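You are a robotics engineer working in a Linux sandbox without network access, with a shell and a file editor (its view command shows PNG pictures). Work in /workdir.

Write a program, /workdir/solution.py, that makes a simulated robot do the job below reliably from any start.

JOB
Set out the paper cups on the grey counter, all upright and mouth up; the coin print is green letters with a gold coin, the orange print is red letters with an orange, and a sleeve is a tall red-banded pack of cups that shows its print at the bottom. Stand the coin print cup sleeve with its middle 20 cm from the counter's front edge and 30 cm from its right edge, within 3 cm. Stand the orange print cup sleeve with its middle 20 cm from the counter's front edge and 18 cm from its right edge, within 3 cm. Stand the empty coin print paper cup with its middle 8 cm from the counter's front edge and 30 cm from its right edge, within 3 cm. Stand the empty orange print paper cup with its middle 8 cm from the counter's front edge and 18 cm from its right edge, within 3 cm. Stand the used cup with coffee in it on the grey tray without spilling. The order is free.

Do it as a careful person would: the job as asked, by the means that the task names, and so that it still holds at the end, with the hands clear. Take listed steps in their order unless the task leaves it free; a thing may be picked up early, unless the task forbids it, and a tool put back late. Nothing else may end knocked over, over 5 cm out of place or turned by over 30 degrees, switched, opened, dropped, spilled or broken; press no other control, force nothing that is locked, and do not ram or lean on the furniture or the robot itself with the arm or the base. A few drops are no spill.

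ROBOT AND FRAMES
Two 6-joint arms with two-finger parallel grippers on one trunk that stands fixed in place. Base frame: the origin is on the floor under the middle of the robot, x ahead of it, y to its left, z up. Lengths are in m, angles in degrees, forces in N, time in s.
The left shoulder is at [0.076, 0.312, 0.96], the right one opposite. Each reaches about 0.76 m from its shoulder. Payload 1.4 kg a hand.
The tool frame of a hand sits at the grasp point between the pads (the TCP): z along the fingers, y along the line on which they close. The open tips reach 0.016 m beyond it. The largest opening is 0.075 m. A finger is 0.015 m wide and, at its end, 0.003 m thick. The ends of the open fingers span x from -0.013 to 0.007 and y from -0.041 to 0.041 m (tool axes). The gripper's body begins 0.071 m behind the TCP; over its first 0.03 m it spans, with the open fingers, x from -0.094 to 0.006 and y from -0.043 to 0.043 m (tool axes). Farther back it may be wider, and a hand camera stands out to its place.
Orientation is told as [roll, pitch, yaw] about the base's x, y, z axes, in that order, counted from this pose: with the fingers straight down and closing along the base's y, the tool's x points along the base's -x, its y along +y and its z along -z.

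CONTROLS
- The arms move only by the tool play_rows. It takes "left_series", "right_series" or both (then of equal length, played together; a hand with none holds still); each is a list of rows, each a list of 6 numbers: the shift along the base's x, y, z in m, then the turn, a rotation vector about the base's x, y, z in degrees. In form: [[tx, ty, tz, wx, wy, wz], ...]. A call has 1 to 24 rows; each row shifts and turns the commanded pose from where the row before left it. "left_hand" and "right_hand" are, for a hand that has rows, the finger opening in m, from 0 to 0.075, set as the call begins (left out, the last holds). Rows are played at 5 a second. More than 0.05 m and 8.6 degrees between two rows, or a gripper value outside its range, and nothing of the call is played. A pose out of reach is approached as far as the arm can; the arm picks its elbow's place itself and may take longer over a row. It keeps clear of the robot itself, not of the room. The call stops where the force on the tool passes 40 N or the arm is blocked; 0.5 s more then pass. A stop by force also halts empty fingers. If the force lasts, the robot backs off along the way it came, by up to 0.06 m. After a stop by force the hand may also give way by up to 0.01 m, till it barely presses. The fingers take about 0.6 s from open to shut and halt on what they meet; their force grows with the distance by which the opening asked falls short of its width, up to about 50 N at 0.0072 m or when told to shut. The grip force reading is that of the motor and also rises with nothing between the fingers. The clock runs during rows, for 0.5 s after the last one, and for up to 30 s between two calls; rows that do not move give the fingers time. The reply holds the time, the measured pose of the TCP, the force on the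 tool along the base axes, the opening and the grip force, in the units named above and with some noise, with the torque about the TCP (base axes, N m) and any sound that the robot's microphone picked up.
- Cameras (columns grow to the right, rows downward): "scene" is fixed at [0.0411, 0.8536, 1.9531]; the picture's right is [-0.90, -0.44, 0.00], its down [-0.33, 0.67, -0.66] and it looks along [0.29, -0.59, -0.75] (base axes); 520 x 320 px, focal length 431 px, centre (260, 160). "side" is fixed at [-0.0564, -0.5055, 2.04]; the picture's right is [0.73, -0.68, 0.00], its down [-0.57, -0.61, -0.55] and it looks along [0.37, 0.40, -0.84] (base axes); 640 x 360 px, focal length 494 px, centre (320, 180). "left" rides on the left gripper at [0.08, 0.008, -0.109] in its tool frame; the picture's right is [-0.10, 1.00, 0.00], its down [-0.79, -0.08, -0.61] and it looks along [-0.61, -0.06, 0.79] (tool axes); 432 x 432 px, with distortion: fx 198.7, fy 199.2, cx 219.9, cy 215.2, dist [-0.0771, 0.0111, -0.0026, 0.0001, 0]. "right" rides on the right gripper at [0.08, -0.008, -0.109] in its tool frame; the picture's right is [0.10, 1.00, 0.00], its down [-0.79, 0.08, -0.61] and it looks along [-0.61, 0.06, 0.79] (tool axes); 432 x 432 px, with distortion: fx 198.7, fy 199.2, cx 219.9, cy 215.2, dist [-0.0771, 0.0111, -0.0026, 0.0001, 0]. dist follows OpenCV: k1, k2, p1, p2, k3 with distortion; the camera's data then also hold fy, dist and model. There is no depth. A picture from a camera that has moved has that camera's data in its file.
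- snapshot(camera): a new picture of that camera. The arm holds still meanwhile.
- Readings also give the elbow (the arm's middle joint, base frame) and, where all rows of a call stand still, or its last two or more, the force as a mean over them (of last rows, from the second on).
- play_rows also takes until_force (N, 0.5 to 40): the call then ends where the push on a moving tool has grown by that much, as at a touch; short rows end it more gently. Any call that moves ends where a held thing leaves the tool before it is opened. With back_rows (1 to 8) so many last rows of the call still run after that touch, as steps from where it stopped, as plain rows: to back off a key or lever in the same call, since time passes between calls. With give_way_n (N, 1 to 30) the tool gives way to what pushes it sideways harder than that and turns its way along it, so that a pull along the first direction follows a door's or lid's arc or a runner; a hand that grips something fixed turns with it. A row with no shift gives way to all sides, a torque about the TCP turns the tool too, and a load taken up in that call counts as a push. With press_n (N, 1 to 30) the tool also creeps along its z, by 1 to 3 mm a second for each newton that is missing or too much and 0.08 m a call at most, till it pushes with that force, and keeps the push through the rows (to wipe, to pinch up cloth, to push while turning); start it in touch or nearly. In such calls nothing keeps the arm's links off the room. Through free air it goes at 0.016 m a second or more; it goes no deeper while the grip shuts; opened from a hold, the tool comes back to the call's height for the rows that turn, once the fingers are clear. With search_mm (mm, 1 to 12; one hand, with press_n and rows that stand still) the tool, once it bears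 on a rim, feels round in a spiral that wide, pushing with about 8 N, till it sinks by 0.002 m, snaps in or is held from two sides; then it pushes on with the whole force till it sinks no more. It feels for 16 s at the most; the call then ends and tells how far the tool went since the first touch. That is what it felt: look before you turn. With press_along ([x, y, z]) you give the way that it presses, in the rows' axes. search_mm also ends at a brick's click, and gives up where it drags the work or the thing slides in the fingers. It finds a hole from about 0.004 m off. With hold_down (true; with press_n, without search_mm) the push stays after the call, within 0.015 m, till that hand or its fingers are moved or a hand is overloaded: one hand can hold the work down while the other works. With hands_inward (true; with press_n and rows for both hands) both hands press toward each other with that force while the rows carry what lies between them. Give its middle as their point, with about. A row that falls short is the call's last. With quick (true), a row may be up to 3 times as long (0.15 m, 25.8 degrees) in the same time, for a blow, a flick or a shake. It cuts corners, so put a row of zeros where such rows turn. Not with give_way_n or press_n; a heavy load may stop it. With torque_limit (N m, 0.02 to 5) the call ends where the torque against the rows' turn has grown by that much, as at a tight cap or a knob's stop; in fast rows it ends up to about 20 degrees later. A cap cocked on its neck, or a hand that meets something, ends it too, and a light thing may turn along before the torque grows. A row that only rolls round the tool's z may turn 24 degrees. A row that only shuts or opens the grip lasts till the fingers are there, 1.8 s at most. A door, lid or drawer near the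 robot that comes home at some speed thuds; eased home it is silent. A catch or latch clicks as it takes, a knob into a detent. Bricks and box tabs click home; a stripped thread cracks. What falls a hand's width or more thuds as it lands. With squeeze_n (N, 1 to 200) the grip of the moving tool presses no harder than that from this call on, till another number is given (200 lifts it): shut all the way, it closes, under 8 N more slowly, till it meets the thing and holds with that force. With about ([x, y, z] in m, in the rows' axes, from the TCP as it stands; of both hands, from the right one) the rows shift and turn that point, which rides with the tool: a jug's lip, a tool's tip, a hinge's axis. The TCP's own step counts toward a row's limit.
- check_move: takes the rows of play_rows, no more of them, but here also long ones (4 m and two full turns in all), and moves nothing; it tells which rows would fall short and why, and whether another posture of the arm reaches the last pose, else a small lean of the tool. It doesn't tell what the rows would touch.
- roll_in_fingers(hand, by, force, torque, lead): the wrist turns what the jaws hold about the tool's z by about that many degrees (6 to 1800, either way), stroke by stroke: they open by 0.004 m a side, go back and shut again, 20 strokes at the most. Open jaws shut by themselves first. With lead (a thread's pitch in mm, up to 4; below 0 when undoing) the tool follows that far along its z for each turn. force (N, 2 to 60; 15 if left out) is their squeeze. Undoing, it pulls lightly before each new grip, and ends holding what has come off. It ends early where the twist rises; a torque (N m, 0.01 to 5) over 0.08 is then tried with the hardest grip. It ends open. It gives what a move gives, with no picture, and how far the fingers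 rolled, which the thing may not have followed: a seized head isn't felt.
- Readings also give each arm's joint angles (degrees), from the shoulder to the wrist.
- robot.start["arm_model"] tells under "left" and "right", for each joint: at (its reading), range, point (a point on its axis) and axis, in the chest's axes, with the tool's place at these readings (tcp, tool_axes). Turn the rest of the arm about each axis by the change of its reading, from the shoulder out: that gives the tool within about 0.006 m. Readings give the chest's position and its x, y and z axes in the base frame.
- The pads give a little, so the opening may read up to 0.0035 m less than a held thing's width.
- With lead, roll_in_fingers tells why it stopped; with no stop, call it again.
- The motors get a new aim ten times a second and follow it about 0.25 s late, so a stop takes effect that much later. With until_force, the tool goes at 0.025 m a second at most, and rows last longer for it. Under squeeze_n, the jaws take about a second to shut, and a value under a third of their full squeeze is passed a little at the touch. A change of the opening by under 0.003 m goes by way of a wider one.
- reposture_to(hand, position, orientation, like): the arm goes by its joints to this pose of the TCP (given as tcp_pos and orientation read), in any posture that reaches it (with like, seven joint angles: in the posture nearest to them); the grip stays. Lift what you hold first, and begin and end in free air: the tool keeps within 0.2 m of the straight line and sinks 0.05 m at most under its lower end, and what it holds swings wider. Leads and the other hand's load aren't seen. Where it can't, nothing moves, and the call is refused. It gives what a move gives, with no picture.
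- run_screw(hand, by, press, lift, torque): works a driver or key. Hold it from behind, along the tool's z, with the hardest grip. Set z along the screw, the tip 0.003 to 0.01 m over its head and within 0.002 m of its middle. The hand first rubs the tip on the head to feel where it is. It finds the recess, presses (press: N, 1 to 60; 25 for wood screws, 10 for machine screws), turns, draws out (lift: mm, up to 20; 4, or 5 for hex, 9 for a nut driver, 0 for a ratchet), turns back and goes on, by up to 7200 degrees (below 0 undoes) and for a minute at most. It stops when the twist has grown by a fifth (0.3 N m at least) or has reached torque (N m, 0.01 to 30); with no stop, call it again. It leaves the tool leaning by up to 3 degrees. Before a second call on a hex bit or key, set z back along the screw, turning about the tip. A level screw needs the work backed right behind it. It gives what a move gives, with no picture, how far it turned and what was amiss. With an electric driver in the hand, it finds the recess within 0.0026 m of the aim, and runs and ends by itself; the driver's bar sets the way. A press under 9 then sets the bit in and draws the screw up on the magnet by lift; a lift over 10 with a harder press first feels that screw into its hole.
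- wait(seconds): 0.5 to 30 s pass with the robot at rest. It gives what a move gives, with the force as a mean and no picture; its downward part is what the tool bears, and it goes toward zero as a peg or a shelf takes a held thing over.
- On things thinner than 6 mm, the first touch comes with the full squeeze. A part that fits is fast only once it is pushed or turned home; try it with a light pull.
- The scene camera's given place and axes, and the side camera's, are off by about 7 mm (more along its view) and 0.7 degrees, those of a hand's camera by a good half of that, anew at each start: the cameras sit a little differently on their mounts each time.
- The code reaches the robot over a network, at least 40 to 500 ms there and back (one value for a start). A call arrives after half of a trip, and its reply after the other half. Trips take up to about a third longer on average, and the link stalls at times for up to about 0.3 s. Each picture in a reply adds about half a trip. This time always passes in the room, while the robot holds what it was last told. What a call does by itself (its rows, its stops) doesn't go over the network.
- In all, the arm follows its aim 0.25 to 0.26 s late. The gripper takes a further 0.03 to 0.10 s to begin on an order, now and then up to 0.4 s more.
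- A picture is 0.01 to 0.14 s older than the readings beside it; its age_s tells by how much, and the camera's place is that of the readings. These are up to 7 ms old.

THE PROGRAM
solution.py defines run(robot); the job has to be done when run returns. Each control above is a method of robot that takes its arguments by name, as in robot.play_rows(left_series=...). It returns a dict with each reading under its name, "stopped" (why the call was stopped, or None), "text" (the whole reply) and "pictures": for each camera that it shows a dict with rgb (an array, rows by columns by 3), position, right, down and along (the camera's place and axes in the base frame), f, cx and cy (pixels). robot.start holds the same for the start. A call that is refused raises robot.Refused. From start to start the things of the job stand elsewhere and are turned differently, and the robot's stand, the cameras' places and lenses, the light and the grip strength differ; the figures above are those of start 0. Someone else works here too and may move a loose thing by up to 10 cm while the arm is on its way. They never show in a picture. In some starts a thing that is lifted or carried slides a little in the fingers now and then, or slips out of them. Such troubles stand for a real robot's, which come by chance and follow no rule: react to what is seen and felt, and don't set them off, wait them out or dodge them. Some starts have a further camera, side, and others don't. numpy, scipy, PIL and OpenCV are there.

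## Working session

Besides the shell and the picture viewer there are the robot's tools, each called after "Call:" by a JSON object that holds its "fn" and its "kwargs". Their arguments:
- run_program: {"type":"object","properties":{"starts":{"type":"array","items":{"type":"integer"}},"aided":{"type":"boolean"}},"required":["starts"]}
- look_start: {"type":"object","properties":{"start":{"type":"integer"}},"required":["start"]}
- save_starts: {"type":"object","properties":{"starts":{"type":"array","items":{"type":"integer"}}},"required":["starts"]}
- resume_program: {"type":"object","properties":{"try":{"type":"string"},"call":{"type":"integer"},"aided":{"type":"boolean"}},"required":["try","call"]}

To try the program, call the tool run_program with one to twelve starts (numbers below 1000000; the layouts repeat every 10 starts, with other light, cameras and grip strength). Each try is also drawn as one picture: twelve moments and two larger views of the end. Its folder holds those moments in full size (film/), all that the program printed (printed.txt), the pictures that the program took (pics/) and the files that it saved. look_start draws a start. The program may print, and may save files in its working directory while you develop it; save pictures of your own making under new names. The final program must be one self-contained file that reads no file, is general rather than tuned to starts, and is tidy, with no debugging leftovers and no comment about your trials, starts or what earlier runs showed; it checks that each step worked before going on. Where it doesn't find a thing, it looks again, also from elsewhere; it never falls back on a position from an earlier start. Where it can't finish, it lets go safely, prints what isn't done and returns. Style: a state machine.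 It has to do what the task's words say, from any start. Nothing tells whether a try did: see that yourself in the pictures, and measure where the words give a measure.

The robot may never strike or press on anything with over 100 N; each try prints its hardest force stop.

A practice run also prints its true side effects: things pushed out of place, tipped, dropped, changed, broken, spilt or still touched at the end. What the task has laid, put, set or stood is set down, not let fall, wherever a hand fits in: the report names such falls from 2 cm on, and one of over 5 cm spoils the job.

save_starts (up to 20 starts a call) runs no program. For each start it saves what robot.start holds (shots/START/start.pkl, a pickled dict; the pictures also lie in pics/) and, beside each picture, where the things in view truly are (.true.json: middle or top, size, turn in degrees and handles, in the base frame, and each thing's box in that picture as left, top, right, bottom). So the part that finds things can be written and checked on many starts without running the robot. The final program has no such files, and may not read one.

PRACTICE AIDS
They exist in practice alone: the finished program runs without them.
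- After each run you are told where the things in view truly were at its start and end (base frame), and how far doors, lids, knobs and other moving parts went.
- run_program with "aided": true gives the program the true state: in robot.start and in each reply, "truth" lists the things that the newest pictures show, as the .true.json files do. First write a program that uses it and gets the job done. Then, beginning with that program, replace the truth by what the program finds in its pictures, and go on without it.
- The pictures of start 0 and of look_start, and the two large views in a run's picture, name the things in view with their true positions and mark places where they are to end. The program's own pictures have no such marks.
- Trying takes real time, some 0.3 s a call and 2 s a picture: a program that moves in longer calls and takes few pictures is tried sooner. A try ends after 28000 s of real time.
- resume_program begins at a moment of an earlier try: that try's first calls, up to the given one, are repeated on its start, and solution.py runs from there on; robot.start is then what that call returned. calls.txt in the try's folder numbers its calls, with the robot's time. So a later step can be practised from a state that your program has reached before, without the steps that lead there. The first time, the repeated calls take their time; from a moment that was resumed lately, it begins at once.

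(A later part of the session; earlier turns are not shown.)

```bash
cd /workdir; cat dev/p4_plan.py
```

```text
# ---------------------------------------------------------------- planning

GOALS = {"coin sleeve": (0.20, 0.30), "orange sleeve": (0.20, 0.18), "coin cup": (0.08, 0.30), "orange cup": (0.08, 0.18)}
PARK = {"left": np.radians([5, -45, 105, 70, 0, 0]), "right": np.radians([-5, -45, 105, 70, 0, 0])}
HEADINGS = np.radians(np.arange(-90, 90.1, 7.5))
CELL, STAND_OFF, HOVER, RISES = 0.015, 0.06, 0.012, (0.09, 0.2)
LIFT, LIFT_OVER_RIM = 0.018, 0.038
MARGINS = (0.03, 0.023, 0.018, 0.014, 0.011, 0.008, 0.005)
TRAY = "tray"


@dataclass(frozen=True)
class Grip:
    """A hold from the side: the fingers' dip, the TCP's height over the foot and its lead past the thing's axis."""
    dip: float
    height: float
    lead: float
    cost: float

    def tool(self, poses, floor, back=0.0, rise=0.0):
        """TCP and tool axes for a thing at x, y with the hand at a heading."""
        tcp = at_height(poses[..., :2], floor + self.height + rise) + (self.lead - back) * level_direction(poses[..., 2])
        return tcp, pointing(poses[..., 2], np.radians(self.dip))


SLEEVE_GRIPS = (Grip(20, 0.062, -0.006, 0.0), Grip(13, 0.082, -0.011, 25.0))
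CUP_GRIPS = (Grip(45, 0.04, -0.008, 0.0), Grip(32, 0.045, -0.002, 2.0), Grip(60, 0.045, -0.014, 3.0), Grip(21, 0.06, -0.005, 8.0))


@dataclass
class Transfer:
    """One thing taken by one arm along a path of x, y and heading."""
    thing: Thing
    side: str
    grip: Grip
    path: np.ndarray
    lift: float
    cost: float


def rounded(xy):
    return tuple(np.round(xy, 4).tolist())


def distance_out(across, above):
    """Distance from a solid, given the distances from its side and from its top."""
    return np.hypot(np.maximum(across, 0), np.maximum(above, 0)) + np.minimum(np.maximum(across, above), 0)


class Planner:
    """Finds an order of transfers, and ways for the hand, that keep clear of everything as it now stands."""

    def __init__(self, world):
        self.world = world
        for name in ("carry_space", "carry_gap", "sweep", "sweep_gap"):
            setattr(self, name, lru_cache(None)(getattr(self, name)))
        self.places = {thing: rounded(world.xy(thing)) for thing in world.things}
        if "counter" in world.belief.index and world.things:
            corner, far = world.on_counter((0, 0)), max(x for x, _ in self.places.values())
            self.origin = corner + 0.02
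            axes = [np.arange(self.origin[0], far + 2 * CELL, CELL), self.origin[1] + np.arange(0, 0.75, CELL), HEADINGS]
            self.cells = np.stack(np.meshgrid(*axes, indexing="ij"), -1)

    # --- clearance

    def obstacles(self, places, but=None):
        """The tray and, as (x, y, top), the things at these places."""
        tops = [(*xy, round(self.world.floor_at(xy) + self.world.height(thing), 3))
                for thing, xy in places.items() if thing is not but]
        return tops + [TRAY] * (self.world.tray is not None)

    def gap(self, balls, obstacle):
        """Least distance of each set of balls from an obstacle."""
        centres, radii = balls
        if obstacle == TRAY:
            room = self.world.tray_room(centres[..., :2])
            across, top = np.maximum(-room, room - 0.03), COUNTER_Z + TRAY_RIM
        else:
            across, top = np.hypot(centres[..., 0] - obstacle[0], centres[..., 1] - obstacle[1]) - BAND_RADIUS, obstacle[2]
        return (distance_out(across, centres[..., 2] - top) - radii).min(-1)

    def path_gap(self, side, path):
        """Least distance from the things along straight pieces between these joint readings."""
        balls = self.world.balls(side, np.linspace(path[:-1], path[1:], 12))
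        return min([self.gap(balls, obstacle).min() for obstacle in self.obstacles(self.places)], default=1.0)

    def reachable(self, side, joints, tcp):
        """Whether these readings are within the joints' range and keep the hand off the trunk and the other arm."""
        wrist = arm_points(self.world.shoulder[side], joints)[..., 3, :]
        inward = 1 if side == "right" else -1
        across = [(point[..., 0] < 0.36) & (inward * point[..., 1] > 0.16) for point in (wrist, tcp)]
        return (joint_room(joints) > 0) & (np.hypot(wrist[..., 0], wrist[..., 1]) > 0.22) & ~across[0] & ~across[1]

    def sweep(self, side, grip, xy):
        """Per heading and rise: the way in from the parking pose as joint readings, its balls and whether it is in reach."""
        poses, floor = np.column_stack([np.tile(xy, (len(HEADINGS), 1)), HEADINGS]), self.world.floor_at(xy)
        stages = [[(STAND_OFF + 0.015, rise), (STAND_OFF, HOVER), (0, 0)] for rise in RISES]
        tools = [[grip.tool(poses, floor, *stage) for stage in way] for way in stages]
        tcp, axes = (np.moveaxis([[tool[k] for tool in way] for way in tools], 2, 0) for k in (0, 1))
        joints = self.world.joints_for(side, tcp, axes)
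        fine = np.concatenate([np.linspace(PARK[side], joints[:, :, 0], 10), np.linspace(joints[:, :, 0], joints[:, :, 1], 6),
                               np.linspace(joints[:, :, 1], joints[:, :, 2], 5)])
        return joints, self.world.balls(side, fine), self.reachable(side, joints, tcp).all(-1)

    def sweep_gap(self, side, grip, xy, obstacle):
        return self.gap(self.sweep(side, grip, xy)[1], obstacle).min(0)

    def access(self, side, grip, xy, obstacles):
        """Per heading and rise: the clearance on the way in to a thing at xy, or out again."""
        gaps = np.min([self.sweep_gap(side, grip, xy, obstacle) for obstacle in obstacles], 0)
        return np.where(self.sweep(side, grip, xy)[2], gaps, -1.0)

    def carry_space(self, side, grip, lift):
        """The cells that the arm reaches with a lifted thing, its balls there and the strain on its joints."""
        tcp, axes = grip.tool(self.cells, COUNTER_Z, rise=lift - 0.008)
        joints = self.world.joints_for(side, tcp, axes)
        reach = self.reachable(side, joints, tcp)
        centres, radii = self.world.balls(side, joints[reach])
        return reach, (centres[:, 8:].astype(np.float32), radii[8:].astype(np.float32)), ramp(joint_room(joints), 0.35, 0)

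    def carry_gap(self, side, grip, lift, obstacle):
        reach, balls, _ = self.carry_space(side, grip, lift)
        xy, gaps = self.cells[reach][:, :2], np.full(reach.shape, -1.0, np.float32)
        if obstacle != TRAY:
            load = np.linalg.norm(xy - obstacle[:2], axis=1) - 2 * BAND_RADIUS
        else:
            load = -self.world.tray_room(xy) - FOOT_RADIUS - 0.003 if lift < LIFT_OVER_RIM else 1.0
        gaps[reach] = np.minimum(self.gap(balls, obstacle), load)
        return gaps

    def around(self, xy):
        """Index of the four columns of cells round a place."""
        i, j = np.clip((np.subtract(xy, self.origin) // CELL).astype(int), 0, np.array(self.cells.shape[:2]) - 2)
        return np.s_[i:i + 2, j:j + 2]

    # --- single transfers

    def options(self, places, thing, target, margin):
        """The arms and grips that can do a transfer, with their clearances at its ends and in between."""
        obstacles, ends = self.obstacles(places, thing), (places[thing], target)
        lift = LIFT_OVER_RIM if max(map(self.world.floor_at, ends)) > COUNTER_Z else LIFT
        for grip, side in itertools.product(SLEEVE_GRIPS if thing.sleeve else CUP_GRIPS, SIDES):
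            access = [self.access(side, grip, xy, obstacles).max(1) for xy in ends]
            if min(gaps.max() for gaps in access) >= margin:
                carry = np.min([self.carry_gap(side, grip, lift, obstacle) for obstacle in obstacles], 0)
                labels = ndimage.label(carry >= margin)[0]
                regions = [labels[self.around(xy)][..., gaps >= margin] for xy, gaps in zip(ends, access)]
                if np.intersect1d(*regions).any():
                    yield side, grip, lift, access, carry

    def route(self, thing, target, margin, side, grip, lift, access, carry):
        """The cheapest path through the free cells: short, roomy and easy on the joints."""
        def crowding(gaps):
            return np.where(gaps >= margin, 4 * ramp(gaps, 0.05, 0) ** 3, np.inf)

        toll = 0.01 + crowding(carry) + self.carry_space(side, grip, lift)[2] ** 2
        steps = np.linalg.norm(np.moveaxis(np.indices((3, 3, 3)) - 1, 0, -1), axis=-1) * 0.3
        first, last = (np.full(toll.shape, np.inf) for _ in range(2))
        for end, xy, gaps in zip((first, last), (self.places[thing], target), access):
            end[self.around(xy)] = 5 * (crowding(gaps) + toll[self.around(xy)])
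        cost, before = last, None
        while not np.array_equal(cost, before):
            cost, before = np.minimum(cost, ndimage.grey_erosion(cost, structure=-steps, mode="nearest") + toll), cost
        trail = [np.unravel_index(np.argmin(cost + first), cost.shape)]
        total, padded = (cost + first).min(), np.pad(cost, 1, constant_values=np.inf)
        while cost[trail[-1]] < last[trail[-1]]:
            near = padded[tuple(slice(k, k + 3) for k in trail[-1])] + steps
            near[1, 1, 1] = np.inf
            trail.append(tuple(np.add(trail[-1], np.unravel_index(np.argmin(near), near.shape)) - 1))
        path = np.array([self.cells[cell] for cell in trail + trail[-1:] * (len(trail) == 1)])
        path[0, :2], path[-1, :2] = self.places[thing], target
        for _ in range(2):
            path[1:-1] = (path[:-2] + 2 * path[1:-1] + path[2:]) / 4
        return Transfer(thing, side, grip, path, lift, total + grip.cost)

    def transfer(self, thing, target, margin):
        routes = [self.route(thing, target, margin, *option) for option in self.options(self.places, thing, target, margin)]
        return min(routes, key=lambda route: route.cost)

    def way(self, transfer):
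        """Joint readings over the stand-off from a transfer's thing, through which the hand comes from its parking pose."""
        xy, heading = self.places[transfer.thing], np.argmin(np.abs(HEADINGS - transfer.path[0, 2]))
        gaps = self.access(transfer.side, transfer.grip, xy, self.obstacles(self.places, transfer.thing))[heading]
        return self.sweep(transfer.side, transfer.grip, xy)[0][heading, np.argmax(np.minimum(gaps, 0.04)), 0]

    def way_out(self, side, joints):
        """The roomiest path of joint readings from here to the parking pose."""
        tcp, axes = self.world.true_pose(side, joints)
        ahead, best = unit(np.cross(axes[:, 1], UP)), (-np.inf, PARK[side])
        for rise, back in itertools.product((RISES[0] - HOVER, RISES[1] - HOVER, 0.02), (0.015, 0.06, 0.0)):
            over = tcp + rise * UP - back * ahead
            path = np.array([self.world.joints_for(side, over, axes), PARK[side]])
            gap = self.path_gap(side, np.vstack([0.8 * joints + 0.2 * path[0], path]))
            if self.reachable(side, path[0], over) and min(gap, 0.04) > best[0]:
                best = min(gap, 0.04), path
        return best[1]

    # --- the order of transfers

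    def targets(self, thing):
        """Where a thing may end: its place on the counter, or a few places on the near part of the tray."""
        if thing.role != COFFEE:
            return [rounded(self.world.on_counter(GOALS[thing.role]))]
        spots = self.world.tray[:2] + grid((-0.09, 0.09), (-0.045, 0.0), 0.045) @ flat_turn(self.world.tray[2]).T
        spots = spots[spots[:, 0] < 0.66]
        return [rounded(xy) for xy in spots[np.argsort(np.abs(spots - (0.53, spots[:, 1].min())).sum(1))][:3]]

    def spare_places(self, places, thing):
        """Free places on the counter, out of the way of the goals, where a thing may wait."""
        spots = self.cells[2::4, 2::4, 0, :2].reshape(-1, 2)
        taken = [self.world.on_counter(goal) for goal in GOALS.values()] + [xy for other, xy in places.items() if other is not thing]
        room = np.min([np.linalg.norm(spots - xy, axis=1) for xy in taken], 0)
        free = (room > 0.11) & (self.world.tray_room(spots) < -0.05) & (self.world.from_edges(spots)[:, 1] < 0.48)
        free &= np.linalg.norm(spots - places[thing], axis=1) > 0.05
        return [rounded(xy) for xy in spots[free][np.argsort(-room[free])[:8]]]

    def order(self, places, todo, margin, detours, tried):
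        """A list of (thing, target) that finishes the job with this many stops at spare places, or None."""
        if not todo:
            return []
        state = (tuple(places.values()), detours)
        if state in tried:
            return None
        tried.add(state)
        moves = [(thing, target, 0) for thing in todo for target in self.targets(thing)]
        moves += [(thing, xy, 1) for thing in places if detours for xy in self.spare_places(places, thing)]
        for thing, target, detour in moves:
            if any(self.options(places, thing, target, margin)):
                left = [other for other in todo if other is not thing] + [thing] * detour
                rest = self.order({**places, thing: target}, left, margin, detours - detour, tried)
                if rest is not None:
                    return [(thing, target)] + rest
        return None

    def next_transfer(self, todo):
        """The first transfer of the roomiest order; without one, any transfer that puts a thing in its place."""
        searches = [(margin, 0) for margin in MARGINS[:5]] + [(MARGINS[3], 1)] + [(margin, 0) for margin in MARGINS[5:]]
        searches += [(MARGINS[5], 1), (MARGINS[5], 2)]
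        for wanted in [todo] + [[thing] for thing in todo]:
            for margin, detours in searches:
                order = self.order(self.places, wanted, margin, detours, set())
                if order:
                    return self.transfer(*order[0], margin)
        return None
```

```bash
cd /workdir; cat dev/p5_arms.py dev/p6_job.py
```

```text
# ---------------------------------------------------------------- moving the arms

BACKLASH = np.radians([0.2, 0.5, 0.55, 0.4, 0.2, 0.2])   # by this much friction holds each joint behind its aim
TAKE_UP = np.radians(0.15)
FAST, STEADY, SLOW, CREEP = 0.04, 0.018, 0.01, 0.005     # paces in m a row
TURN_PER_METRE = np.radians(190)
OPEN, SHUT = 0.075, 0.045


class Stopped(Exception):
    """A move was cut short."""


class Arms:
    """Moves the arms along joint paths, leading each joint by what friction and load hold it back."""

    def __init__(self, robot, world):
        self.robot, self.world, self.reply = robot, world, robot.start
        self.aim = self.readings()
        self.lead = {side: np.zeros(6) for side in SIDES}
        self.stray = {side: np.zeros(6) for side in SIDES}   # what each hand's last picture adds to the arm's model

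    def joints(self, side):
        return inverse(self.world.shoulder[side], *read_pose(self.reply, side))

    def readings(self):
        return {side: self.joints(side) for side in SIDES}

    def width(self, side):
        return self.reply[side + "_gripper_width"]

    def pose(self, side):
        tcp, axes = self.world.true_pose(side, self.joints(side))
        return tcp + self.stray[side][:3], turn(self.stray[side][3:]) @ axes

    def joints_for(self, side, tcp, axes):
        return self.world.joints_for(side, tcp - self.stray[side][:3], turn(-self.stray[side][3:]) @ axes)

    def play(self, side, rows, **options):
        for first in range(0, len(rows), 24):
            self.reply = self.robot.play_rows(**{side + "_series": rows[first:first + 24]}, **options)
            if self.reply["stopped"] or "out of reach" in self.reply["text"]:
                self.aim[side] = self.joints(side)
                raise Stopped(self.reply["stopped"] or "out of reach")

    def set_fingers(self, side, width, **options):
        self.play(side, [[0.0] * 6] * 7, **{side + "_hand": width}, **options)

    def follow(self, side, path, pace):
        """Goes through these joint readings, starting and ending softly."""
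        corners = np.vstack([self.joints(side), path])
        wanted = np.vstack([*np.linspace(corners[:-1], corners[1:], 25, endpoint=False, axis=1), corners[-1]])
        lag, aims = self.aim[side] - wanted[0], [self.aim[side]]
        for step, joints in zip(np.diff(wanted, axis=0), wanted[1:]):
            lag = lag + (self.lead[side] + BACKLASH * np.sign(step) - lag) * (1 - np.exp(-np.abs(step) / TAKE_UP))
            aims.append(joints + lag)
        steps = self.rows(side, np.array(aims))
        lengths = np.maximum(np.linalg.norm(steps[:, :3], axis=1), np.radians(np.linalg.norm(steps[:, 3:], axis=1)) / TURN_PER_METRE)
        distance = np.concatenate([[0], np.cumsum(lengths + 1e-9)])
        time = np.linspace(0, 2 * np.pi, int(1.35 * distance[-1] / pace) + 2)
        marks = distance[-1] * (time - 0.4 * np.sin(time)) / (2 * np.pi)
        self.aim[side] = aims[-1]
        self.play(side, self.rows(side, np.transpose([np.interp(marks, distance, aim) for aim in np.transpose(aims)])).tolist())
        self.lead[side] += 0.6 * (wanted[-1] - self.joints(side))

    def rows(self, side, aims):
        tcp, axes = forward(self.world.shoulder[side], aims)
        return np.hstack([np.diff(tcp, axis=0), np.degrees(turn_of(axes[1:] @ axes[:-1].transpose(0, 2, 1)))])

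    def line(self, side, tcp, axes, pace, within=np.inf):
        """Goes straight to a true pose, with a few more tries while the TCP misses it by more than `within`."""
        shares = np.linspace(0, 1, 5)[1:, None]
        for _ in range(4):
            start, turned = self.pose(side)
            poses = start + shares * (tcp - start), turn(shares * turn_of(axes @ turned.T)) @ turned
            self.follow(side, self.joints_for(side, *poses), pace)
            if np.linalg.norm(self.pose(side)[0] - tcp) < within:
                return


# ---------------------------------------------------------------- the job

LOOKOUTS = np.radians([   # two rounds of the right arm's joint angles, the first counted from the way to the things
    [[0, -12, 80, 78, 0, 0], [-25, 2, 62, 76, 20, -20]],
    [[15, 2, 62, 76, -15, 15], [-40, -12, 80, 70, 25, -20]]])
MIRROR = {"right": np.ones(6), "left": np.array([-1, 1, 1, 1, -1, -1])}
SLEEVE_SQUEEZE, CUP_SQUEEZE = 20, 3    # a single paper cup is soft
IN_PLACE, ON_TRAY, DISTURBED = 0.017, 0.055, 0.012
MOST_TRANSFERS, MOST_SURVEYS = 18, 4


class State(Enum):
    START, SURVEY, PLAN, REACH, APPROACH, GRASP, LIFT, CARRY, SET_DOWN, RELEASE, WITHDRAW, RETREAT, END = range(13)


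class Job:
    """The state machine: each state is a method that does one step, checks it and names the next state."""

    def __init__(self, robot):
        self.robot = robot
        self.world = Scene(robot.start)
        self.arms = Arms(robot, self.world)
        self.move = self.planner = None
        self.load = None            # the held thing's foot in the tool frame
        self.free_lead = None       # the arm's lead before it took the load
        self.transfers = self.surveys = 0
        self.undone = "nothing has been set out"

    def run(self):
        state = State.START
        while state is not State.END:
            try:
                state = getattr(self, state.name.lower())()
            except (Stopped, self.robot.Refused) as trouble:
                print(f"{state.name} was cut short: {trouble}")
                state = self.after_trouble(state)
        print(f"Not done: {self.undone}." if self.undone else "All five things stand in their places.")

    def after_trouble(self, state):
        if state in (State.GRASP, State.LIFT, State.CARRY):
            return State.SET_DOWN
        return {State.REACH: State.RETREAT, State.APPROACH: State.WITHDRAW, State.SET_DOWN: State.RELEASE,
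                State.RELEASE: State.WITHDRAW, State.WITHDRAW: State.RETREAT}.get(state, State.END)

    # --- looking

    def picture(self, camera):
        return self.world.view(camera, self.robot.snapshot(camera=camera)["pictures"][camera], self.arms.readings())

    def look(self, *cameras):
        """Brings the world up to date; returns the views and the farthest that a thing has been moved."""
        if self.load is not None:
            self.world.hold(self.move.thing, self.load_foot())
        views = [self.picture(camera) for camera in cameras]
        shift = self.world.track(views)
        for view in views:
            if view.name in SIDES:
                self.arms.stray[view.name] = view.stray
        return views, shift

    def look_round(self, side, lookouts):
        """Pictures from one hand at those of these lookouts that are clear of the things."""
        views, planner = [], Planner(self.world)
        middle = np.mean([self.world.xy(thing) for thing in self.world.things] or [(0.55, 0.0)], 0) - self.world.shoulder[side][:2]
        for joints in lookouts * MIRROR[side]:
            joints[0] = np.clip(joints[0] + np.arctan2(middle[1], middle[0]), -0.7, 0.7)
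            if planner.path_gap(side, np.array([self.arms.joints(side), joints, PARK[side]])) > 0.04:
                self.arms.follow(side, joints, FAST)
                views.append(self.picture(side))
        self.arms.follow(side, PARK[side], FAST)
        return views

    def miss(self, back, rise=0.0):
        """The hand's pose at this distance before the thing, and how far it is off: ahead, sideways and up."""
        move = self.move
        tcp, axes = move.grip.tool(np.append(self.world.xy(move.thing), move.path[0, 2]), move.thing.floor, back, rise)
        return tcp, axes, (self.arms.pose(move.side)[0] - tcp) @ about(2, move.path[0, 2])

    def load_foot(self):
        tcp, axes = self.arms.pose(self.move.side)
        return tcp + axes @ self.load

    def check_load(self):
        """Looks at the held thing and notes where it sits in the hand; returns whether it is still there."""
        side, thing = self.move.side, self.move.thing
        (view,), _ = self.look(side)
        self.world.hold(thing, self.load_foot())
        foot, clearness = self.world.find_held(view, thing, self.arms.width(side))
        if clearness > 0.5:
            self.load = view.tool[1].T @ (foot - view.tool[0])
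        return clearness > 0.5 and self.arms.width(side) > SHUT + 0.006

    def carrying(self, poses, height):
        """TCP and tool axes that have the held thing's foot at these x, y and headings, at this height."""
        axes = pointing(poses[..., 2], np.radians(self.move.grip.dip))
        return at_height(poses[..., :2], height) - axes @ self.load, axes

    def in_place(self, thing):
        xy = self.world.xy(thing)
        if thing.role == COFFEE:
            return self.world.tray_room(xy) > ON_TRAY
        return np.linalg.norm(self.world.from_edges(xy) - GOALS[thing.role]) < IN_PLACE

    # --- states

    def start(self):
        """Raises both hands and parks them, open, in front of the shoulders."""
        for side in SIDES:
            self.arms.set_fingers(side, OPEN)
            tcp, axes = self.arms.pose(side)
            raised = [self.arms.joints_for(side, tcp + (-0.03, 0, 0.1), axes)] * int(tcp[2] < 1.0)
            self.arms.follow(side, np.array(raised + [PARK[side]]), FAST)
        return State.SURVEY

    def survey(self):
        """Finds everything from the fixed cameras and the hands, going to further lookouts while something is unclear."""
        self.surveys += 1
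        views = [self.picture(camera) for camera in ("scene", *SIDES)]
        for _ in range(2):
            self.world.discover(views[:1])
            for view in views:
                view.read_colours(self.world.counter_colour(view))
        for lookouts in LOOKOUTS:
            for side in SIDES:
                views += self.look_round(side, lookouts)
            unclear = self.world.survey(views)
            if not unclear:
                self.world.belief.accept()
                return State.PLAN
            views += [self.picture(camera) for camera in self.world.fixed[1:]]
        self.undone = f"I could not make out {unclear}"
        return State.SURVEY if self.surveys < MOST_SURVEYS else State.END

    def plan(self):
        """Measures where everything stands and picks the next transfer."""
        views, shift = self.look("scene", *SIDES)
        self.world.find_tray(views)
        if np.isinf(shift):
            self.undone = "a thing has gone from its place"
            return State.SURVEY if self.surveys < MOST_SURVEYS else State.END
        todo = [thing for thing in self.world.things if not self.in_place(thing)]
        self.undone = ", ".join(f"the {thing.role} is not in its place" for thing in todo)
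        self.transfers += 1
        if not todo or self.transfers > MOST_TRANSFERS:
            return State.END
        self.planner = Planner(self.world)
        self.move = self.planner.next_transfer(todo)
        return State.REACH if self.move else State.END

    def reach(self):
        """Brings the hand in front of the thing, watching on the way that nothing has been moved."""
        side = self.move.side
        over = self.planner.way(self.move)
        for share in (0.6, 1.0):
            self.arms.follow(side, PARK[side] + share * (over - PARK[side]), FAST)
            if self.look(side, "scene")[1] > DISTURBED:
                return State.RETREAT
        self.arms.line(side, *self.miss(STAND_OFF, HOVER)[:2], STEADY, within=0.008)
        return State.APPROACH

    def approach(self):
        """Steers the open fingers round the thing by the hand's pictures."""
        side, thing = self.move.side, self.move.thing
        for backs in ((0.04,), (0.025, 0.012, 0.0), (0.0,), (0.0,), ()):
            self.world.belief.loosen(thing, (0.004, 0.004, 0))
            (view,), shift = self.look(side)
            if shift > DISTURBED or view.support.get(thing, (0, 0))[1] < 0.5:
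                break
            if np.all(np.abs(self.miss(0.0)[2]) < (0.005, 0.004, 0.005)):
                return State.GRASP
            for back in backs:
                self.arms.line(side, *self.miss(back)[:2], CREEP)
        return State.WITHDRAW

    def grasp(self):
        """Shuts the fingers and checks by the opening that they have the thing."""
        side, thing = self.move.side, self.move.thing
        tcp, axes = self.arms.pose(side)
        self.load, self.free_lead = axes.T @ (self.world.foot(thing) - tcp) * (1, 0, 1), self.arms.lead[side].copy()
        self.arms.set_fingers(side, SHUT, squeeze_n=SLEEVE_SQUEEZE if thing.sleeve else CUP_SQUEEZE)
        return State.LIFT if SHUT + 0.006 < self.arms.width(side) < OPEN - 0.001 else State.RELEASE

    def lift(self):
        """Raises the thing just clear of the counter, or of the tray's rim, and checks that it came along."""
        move = self.move
        pose = np.append(self.load_foot()[:2], move.path[0, 2])
        self.arms.line(move.side, *self.carrying(pose, COUNTER_Z + move.lift), SLOW, within=0.005)
        return State.CARRY if self.check_load() and self.load_foot()[2] > COUNTER_Z + move.lift - 0.012 else State.SET_DOWN

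    def carry(self):
        """Carries the thing along its path in short legs, and looks at it where the grip has changed."""
        move, width = self.move, self.arms.width(self.move.side)
        for leg in np.array_split(move.path[1:], max(1, round(len(move.path) / 4))):
            self.arms.follow(move.side, self.arms.joints_for(move.side, *self.carrying(leg, COUNTER_Z + move.lift)), STEADY)
            if abs(self.arms.width(move.side) - width) > 0.001:
                width = self.arms.width(move.side)
                if not self.check_load():
                    return State.SET_DOWN
        self.check_load()
        self.arms.line(move.side, *self.carrying(move.path[-1], self.world.floor_at(move.path[-1, :2]) + 0.012), SLOW, within=0.006)
        return State.SET_DOWN

    def set_down(self):
        """Lowers the thing where it is until it stands."""
        side, xy = self.move.side, self.load_foot()[:2]
        axes = self.arms.pose(side)[1]
        pose, floor = np.append(xy, np.arctan2(-axes[0, 1], axes[1, 1])), self.world.floor_at(xy)
        for _ in range(3):
            self.arms.line(side, *self.carrying(pose, floor - 0.003), CREEP)
            if self.load_foot()[2] < floor + 0.001:
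                break
        return State.RELEASE

    def release(self):
        side, thing = self.move.side, self.move.thing
        self.world.put(thing, self.load_foot()[:2], 0.008)
        thing.held, self.load, self.arms.lead[side] = False, None, self.free_lead
        self.arms.set_fingers(side, OPEN)
        return State.WITHDRAW

    def withdraw(self):
        """Draws the open fingers straight back from the thing."""
        side = self.move.side
        tcp, axes = self.arms.pose(side)
        ahead = unit(np.cross(axes[:, 1], UP))
        way = STAND_OFF - np.clip((self.world.foot(self.move.thing) - tcp) @ ahead + self.move.grip.lead, 0, STAND_OFF)
        for share, pace in ((0.2, CREEP), (0.45, CREEP), (1.0, SLOW)):
            self.arms.line(side, tcp + share * (HOVER * UP - way * ahead), axes, pace)
        self.look(side)
        return State.RETREAT

    def retreat(self):
        """Parks the hand by the roomiest way."""
        side = self.move.side
        self.arms.follow(side, Planner(self.world).way_out(side, self.arms.joints(side)), FAST)
        return State.PLAN


def run(robot):
    Job(robot).run()
```

```bash
cd /workdir; cat dev/rec.py dev/replay.py dev/calls.py dev/brief.sh dev/t_plan.py; cat dev/lib.py; ls; ls runs
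```

```text
# ================= DEV ONLY: recorder and log =================
import pickle, time as _time, traceback
np.set_printoptions(precision=3, suppress=True, linewidth=200)
_LOG = open('log.txt', 'w')
def log(*a): print(*a, file=_LOG, flush=True)
def _mm(x): return (np.asarray(x) * 1000).round(1)
class _Rec:
    def __init__(s, robot): s.r = robot; s.start = robot.start; s.Refused = robot.Refused; s.calls = []; s.truth = {}; s.n = 0
    def _do(s, name, kw):
        r = getattr(s.r, name)(**kw); s.calls.append((name, kw, dict(r, pictures={c: {k: v for k, v in p.items() if k != 'rgb'} for c, p in r.get('pictures', {}).items()})))
        if r.get('heard') or r.get('stopped'): log('   !! call', len(s.calls), 'heard', r.get('heard'), 'stopped', r.get('stopped'))
        return r
    def play_rows(s, **kw): return s._do('play_rows', kw)
    def snapshot(s, **kw):
        r = s._do('snapshot', kw); s.n += 1
        for t in r.get('truth', []):
            if 'cup sleeve' in t['name'] or 'paper cup' in t['name']: s.truth.setdefault(s.n, []).append(t)
        return r
    def wait(s, **kw): return s._do('wait', kw)
def _wrap(cls, name, after):
    f = getattr(cls, name)
    def g(self, *a, **k):
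        r = f(self, *a, **k); after(self, r, *a, **k); return r
    setattr(cls, name, g)
def _err(w, t):
    T = [x for n in range(_R.n - 3, _R.n + 1) for x in _R.truth.get(n, []) if ('sleeve' in x['name']) == t.sleeve]
    if not T: return ''
    x = min(T[::-1], key=lambda x: round(np.linalg.norm(x['centre'][:2] - w.xy(t)), 2))
    return 'err %s z %.1f tilt %s' % (_mm(w.xy(t) - x['centre'][:2]), 1000 * (x['centre'][2] - x['size'][2] / 2 - 0.9), x.get('tilt'))
def _state(self, r):
    log('== ->', r.name, 't=%.1f' % self.arms.reply['time_s'], 'call', len(_R.calls), 'real %.0f' % (_time.time() - _T0))
    w = self.world
    if r is State.PLAN and self.move is None or r in (State.REACH, State.END):
        for t in w.things: log('     %-14s' % t.role, w.xy(t), w.from_edges(w.xy(t)) if 'counter' in w.belief.index else '', t.inks, '%.2f' % t.coffee, _err(w, t))
        log('     tray', w.tray, 'counter', w.belief['counter'] if 'counter' in w.belief.index else None, [np.degrees(w.belief[h][:6]).round(1) for h in SIDES])
    if r is State.REACH:
        m = self.move; log('   MOVE', m.thing.role, m.side, 'dip', m.grip.dip, 'head', np.degrees(m.path[[0, -1], 2]), 'to', m.path[-1, :2], 'n', len(m.path), 'cost %.1f' % m.cost)
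    if self.move and r in (State.LIFT, State.RELEASE, State.WITHDRAW): log('   width', self.arms.width(self.move.side), self.arms.reply[self.move.side + '_grasp_force'])
for _s in State:
    if _s is not State.END: _wrap(Job, _s.name.lower(), _state)
def _look(self, r, *cams):
    views, shift = r
    for v in views: log('   look #%d' % (_R.n - len(views) + views.index(v) + 1), v.name, 'stray', _mm(v.stray[:3]), np.degrees(v.stray[3:]).round(1), ' '.join('%s:%.2f/%.2f' % (k if isinstance(k, str) else k.role[0] + k.role.split()[-1][0], *x) for k, x in v.support.items()))
    if shift: log('   SHIFT', shift)
    if self.move and len(cams) < 3: log('      target', _err(self.world, self.move.thing), 'miss', _mm(self.miss(0.0)[2]) if self.load is None else '')
_wrap(Job, 'look', _look)
def _line(self, r, side, tcp, axes, pace, within=0):
    a, A = self.pose(side); ahead = unit(np.cross(axes[:, 1], UP))
    log('   line', side[0], 'off', _mm([(a - tcp) @ ahead, (a - tcp) @ axes[:, 1], (a - tcp)[2]]), np.degrees(turn_of(A @ axes.T)).round(1), 'lead', np.degrees(self.lead[side]).round(1), 'w', self.width(side), 'F', self.reply[side + '_wrist_force'])
_wrap(Arms, 'line', _line)
def _follow(self, r, side, path, pace):
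    if pace == STEADY: q = np.atleast_2d(path)[-1]; log('      leg off', _mm(forward(0, self.joints(side))[0] - forward(0, q)[0]), 'w', self.width(side))
_wrap(Arms, 'follow', _follow)
_wrap(Scene, 'find_held', lambda self, r, view, thing, o: log('   held: moved by', _mm(r[0] - self.foot(thing)), 'foot z %.1f' % (1000 * (r[0][2] - 0.9)), 'clear %.2f' % r[1]))
_wrap(Scene, 'survey', lambda self, r, views: log('   survey', r, len(views), [' '.join('%.2f' % x[1] for x in v.support.values()) for v in views]))
_wrap(Scene, 'discover', lambda self, r, views: log('   discover', [(t.sleeve, self.xy(t)) for t in self.things]))
_wrap(Planner, 'transfer', lambda self, r, thing, target, margin: log('   margin', margin))
_m = Scene.match
def _match(self, views, thing, xy, radius=0.012):
    r = _m(self, views, thing, xy, radius)
    if thing in self.things and np.array_equal(xy, self.xy(thing)) and r.sight >= 0.45 and r.quality < 0.95: log('      weak/shifted', thing.role, 'q %.2f sight %.2f' % (r.quality, r.sight), _mm(r.xy - xy))
    return r
Scene.match = _match
def run(robot):
    global _R, _T0
    _R = _Rec(robot); _T0 = _time.time()
    try: Job(_R).run()
    except Exception: log(traceback.format_exc()); print(traceback.format_exc()[-600:])
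    finally:
        if type(robot).__name__ != 'Replay': pickle.dump((dict(robot.start, pictures={c: {k: v for k, v in p.items() if k != 'rgb'} for c, p in robot.start['pictures'].items()}), _R.calls), open('rec.pkl', 'wb'))
# replay.py RUNDIR [solution]  -> runs a solution on the recorded replies; log in /tmp/replay/log.txt
import sys,pickle,glob,os,runpy,numpy as np
from PIL import Image
class End(BaseException): pass
class Replay:
    replay=1
    class Refused(Exception): pass
    def __init__(s,d):
        s.start,s.calls=pickle.load(open(d+'/rec.pkl','rb')); s.k=0
        for c,p in s.start['pictures'].items(): p['rgb']=np.array(Image.open(f'{d}/pics/000_{c}.png').convert('RGB'))
        fs=[f for f in sorted(glob.glob(d+'/pics/*.png'),key=lambda f:int(os.path.basename(f).split('_')[0])) if not os.path.basename(f).startswith('000')]
        s.files={}
        for i,(n,kw,r) in enumerate(s.calls):
            if n=='snapshot': s.files[i]=fs[len(s.files)]; assert kw['camera'] in s.files[i]
    def reply(s,i):
        n,kw,r=s.calls[i]
        if n=='snapshot': r['pictures'][kw['camera']]['rgb']=np.array(Image.open(s.files[i]).convert('RGB'))
        return r
    def _do(s,name,kw):
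        if s.k>=len(s.calls) or s.calls[s.k][0]!=name or kw.get('camera')!=s.calls[s.k][1].get('camera'): print('diverged at call',s.k+1); raise End
        s.k+=1; return s.reply(s.k-1)
    def play_rows(s,**k): return s._do('play_rows',k)
    def snapshot(s,**k): return s._do('snapshot',k)
    def wait(s,**k): return s._do('wait',k)
if __name__=='__main__':
    d=os.path.abspath(sys.argv[1]); sol=os.path.abspath(sys.argv[2] if len(sys.argv)>2 else '/workdir/solution.py')
    os.makedirs('/tmp/replay',exist_ok=True); os.chdir('/tmp/replay')
    try: runpy.run_path(sol)['run'](Replay(d))
    except End: pass
# calls.py RUN a b : commanded vs measured joints per call
import sys; exec(open('/workdir/dev/lib.py').read())
np.set_printoptions(precision=2)
st,calls=pickle.load(open(sys.argv[1]+'/rec.pkl','rb')); a,b=int(sys.argv[2]),int(sys.argv[3])
sh={h:np.add(st['chest position'],[st['arm_model'][h]['point'][0][0],st['arm_model'][h]['point'][0][1],st['arm_model'][h]['point'][1][2]]) for h in SIDES}
cmd={h:read_pose(st,h) for h in SIDES}
for i,(n,kw,r) in enumerate(calls,1):
    if n!='play_rows': continue
    h='left' if 'left_series' in kw else 'right'; p,R=cmd[h]; rows=np.array(kw[h+'_series'])
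    for row in rows: p=p+row[:3]; R=turn(np.radians(row[3:]))@R
    m=read_pose(r,h)
    if a<=i<=b: print(i,h[0],'t %.1f'%r['time_s'],len(rows),'rows d',(rows[:,:3].sum(0)*1000).round(1),'cmd-meas',((p-m[0])*1000).round(1),'qc',np.degrees(inverse(sh[h],p,R)),'lag',np.degrees(inverse(sh[h],p,R)-inverse(sh[h],*m)),'F',r[h+'_wrist_force'],r[h+'_gripper_width'],(r['stopped'] or '')[:30], '' if len(sys.argv)<5 else r['text'][:int(sys.argv[4])])
    cmd[h]=m if r['stopped'] or 'out of reach' in r['text'] else (p,R)
#!/bin/bash
# brief.sh RUNDIR.. : short story of a run
for d in "$@"; do echo "##### $d"; grep -E "MOVE|margin|SHIFT|!!|held:|survey|-> END|Error|weak" $d/log.txt | cut -c1-130; cat $d/printed.txt | cut -c1-250; done
exec(open('/workdir/dev/lib.py').read())
def plan_world(s):
    w=true_world(s); w.tray=true_tray(s); w.belief.reset('counter',[*true_corner(s),0],[1e-3]*3)
    oc=sorted([t for t in w.things if t.role=='orange print paper cup'],key=lambda t:w.xy(t)[1])
    for t in w.things: t.role={'coin print paper cup':'coin cup','coin print cup sleeve':'coin sleeve','orange print cup sleeve':'orange sleeve','orange print paper cup':'orange cup'}[t.role]
    oc[1].role=COFFEE
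    w.things.sort(key=lambda t:not t.sleeve)
    return w
if __name__=='__main__':
  for s in (0,1,2,3,5,6,7,8,9):
    w=plan_world(s); todo=list(w.things); print('layout',s)
    for k in range(8):
        if not todo: break
        t0=time.time(); P=Planner(w); 
        orig=P.transfer; M=[]
        P.transfer=lambda th,ta,m:(M.append(m),orig(th,ta,m))[1]
        T=P.next_transfer(todo)
        if T is None: print('  FAIL',[t.role for t in todo]); break
        end=T.path[-1,:2]; done=rounded(end) in P.targets(T.thing)
        print('  %-13s %-5s dip %d m %.3f head %4.0f->%4.0f n %2d cost %5.1f %s %.1fs'%(T.thing.role,T.side,T.grip.dip,M[0],*np.degrees(T.path[[0,-1],2]),len(T.path),T.cost,'' if done else 'PARK %s'%w.from_edges(end),time.time()-t0))
        w.put(T.thing,end,0.001)
        if T.thing in todo: todo.remove(T.thing)
        if not done: todo.append(T.thing)
import sys,glob,json,pickle,os,time
from PIL import Image, ImageDraw
for _f in sorted(glob.glob('/workdir/dev/p[0-4]*_*.py')): exec(compile(open(_f).read(),_f,'exec'))
np.set_printoptions(precision=4, suppress=True, linewidth=170)
def start(s): return pickle.load(open(f'/workdir/shots/{s}/start.pkl','rb'))
def truth(s):
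    seen={}
    for k in (s%10,s%10+10):
      for f in glob.glob(f'/workdir/shots/{k}/pics/*.true.json'):
        for t in json.load(open(f))['things']: seen[t['name'],str(t.get('centre'))]=t
    return list(seen.values())
def big(v,k=2,g=0.7): return cv2.resize((255*(v.rgb/255)**g).astype('uint8'),None,fx=k,fy=k,interpolation=cv2.INTER_CUBIC)
def dots(im,uv,k,cols=None):
    for i,u in enumerate(uv):
        if abs(u).max()<3000: cv2.circle(im,tuple(np.round(((u+.5)*k-.5)*8).astype(int)),8,(0,255,255) if cols is None or cols[i]>0.5 else (255,0,255),-1,cv2.LINE_AA,3)
    return im
def joints_of(w,d): return {h:inverse(w.shoulder[h],*read_pose(d,h)) for h in SIDES}
def true_things(s): return [(np.array(t['centre'][:2]),'sleeve' in t['name'],t['size'][2],t['name']) for t in truth(s) if 'sleeve' in t['name'] or 'paper cup' in t['name']]
def true_corner(s): return np.array([t['top'][:2] for t in truth(s) if t['name']=='service counter'][0])-[0.13,0.77]
def overlay(w,v,k=2):
    im=big(v,k)
    b=cv2.resize(v.blocked,None,fx=k,fy=k)>0.5; im[b]=im[b]//2+np.uint8([0,0,50])
    for key,(p,t,o,so),m in w.outlines(v):
        seen=w.in_sight(v,p,key)
        if seen.sum():
            uv,n=v.normals(p[seen],t[seen],o[seen]); off,tr=v.find_edges(uv,n,so[seen],1); dots(im,uv,k,tr)
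    return im
def true_world(s,d=None):
    w=Scene(d or start(s))
    for p,sl,h,n in true_things(s):
        th=Thing(sl,n); w.things.append(th); w.belief.reset(th,[*p,h],[0.0007,0.0007,0.0005])
    return w
def true_tray(s): return [np.array([*t['top'][:2],np.radians((t['yaw']+90)%180-90)]) for t in truth(s) if t['name']=='tray'][0]
__pycache__
dev
pics
runs
shots
solution.py
start0
002_start6
003_start4
004_start5
005_start5
006_start5
007_start0
007_start16
007_start3
007_start5
008_start0
009_start0
010_start0
011_start0
012_start0
012_start21
013_start22
013_start23
013_start24
013_start25
013_start26
013_start27
013_start28
013_start29
```

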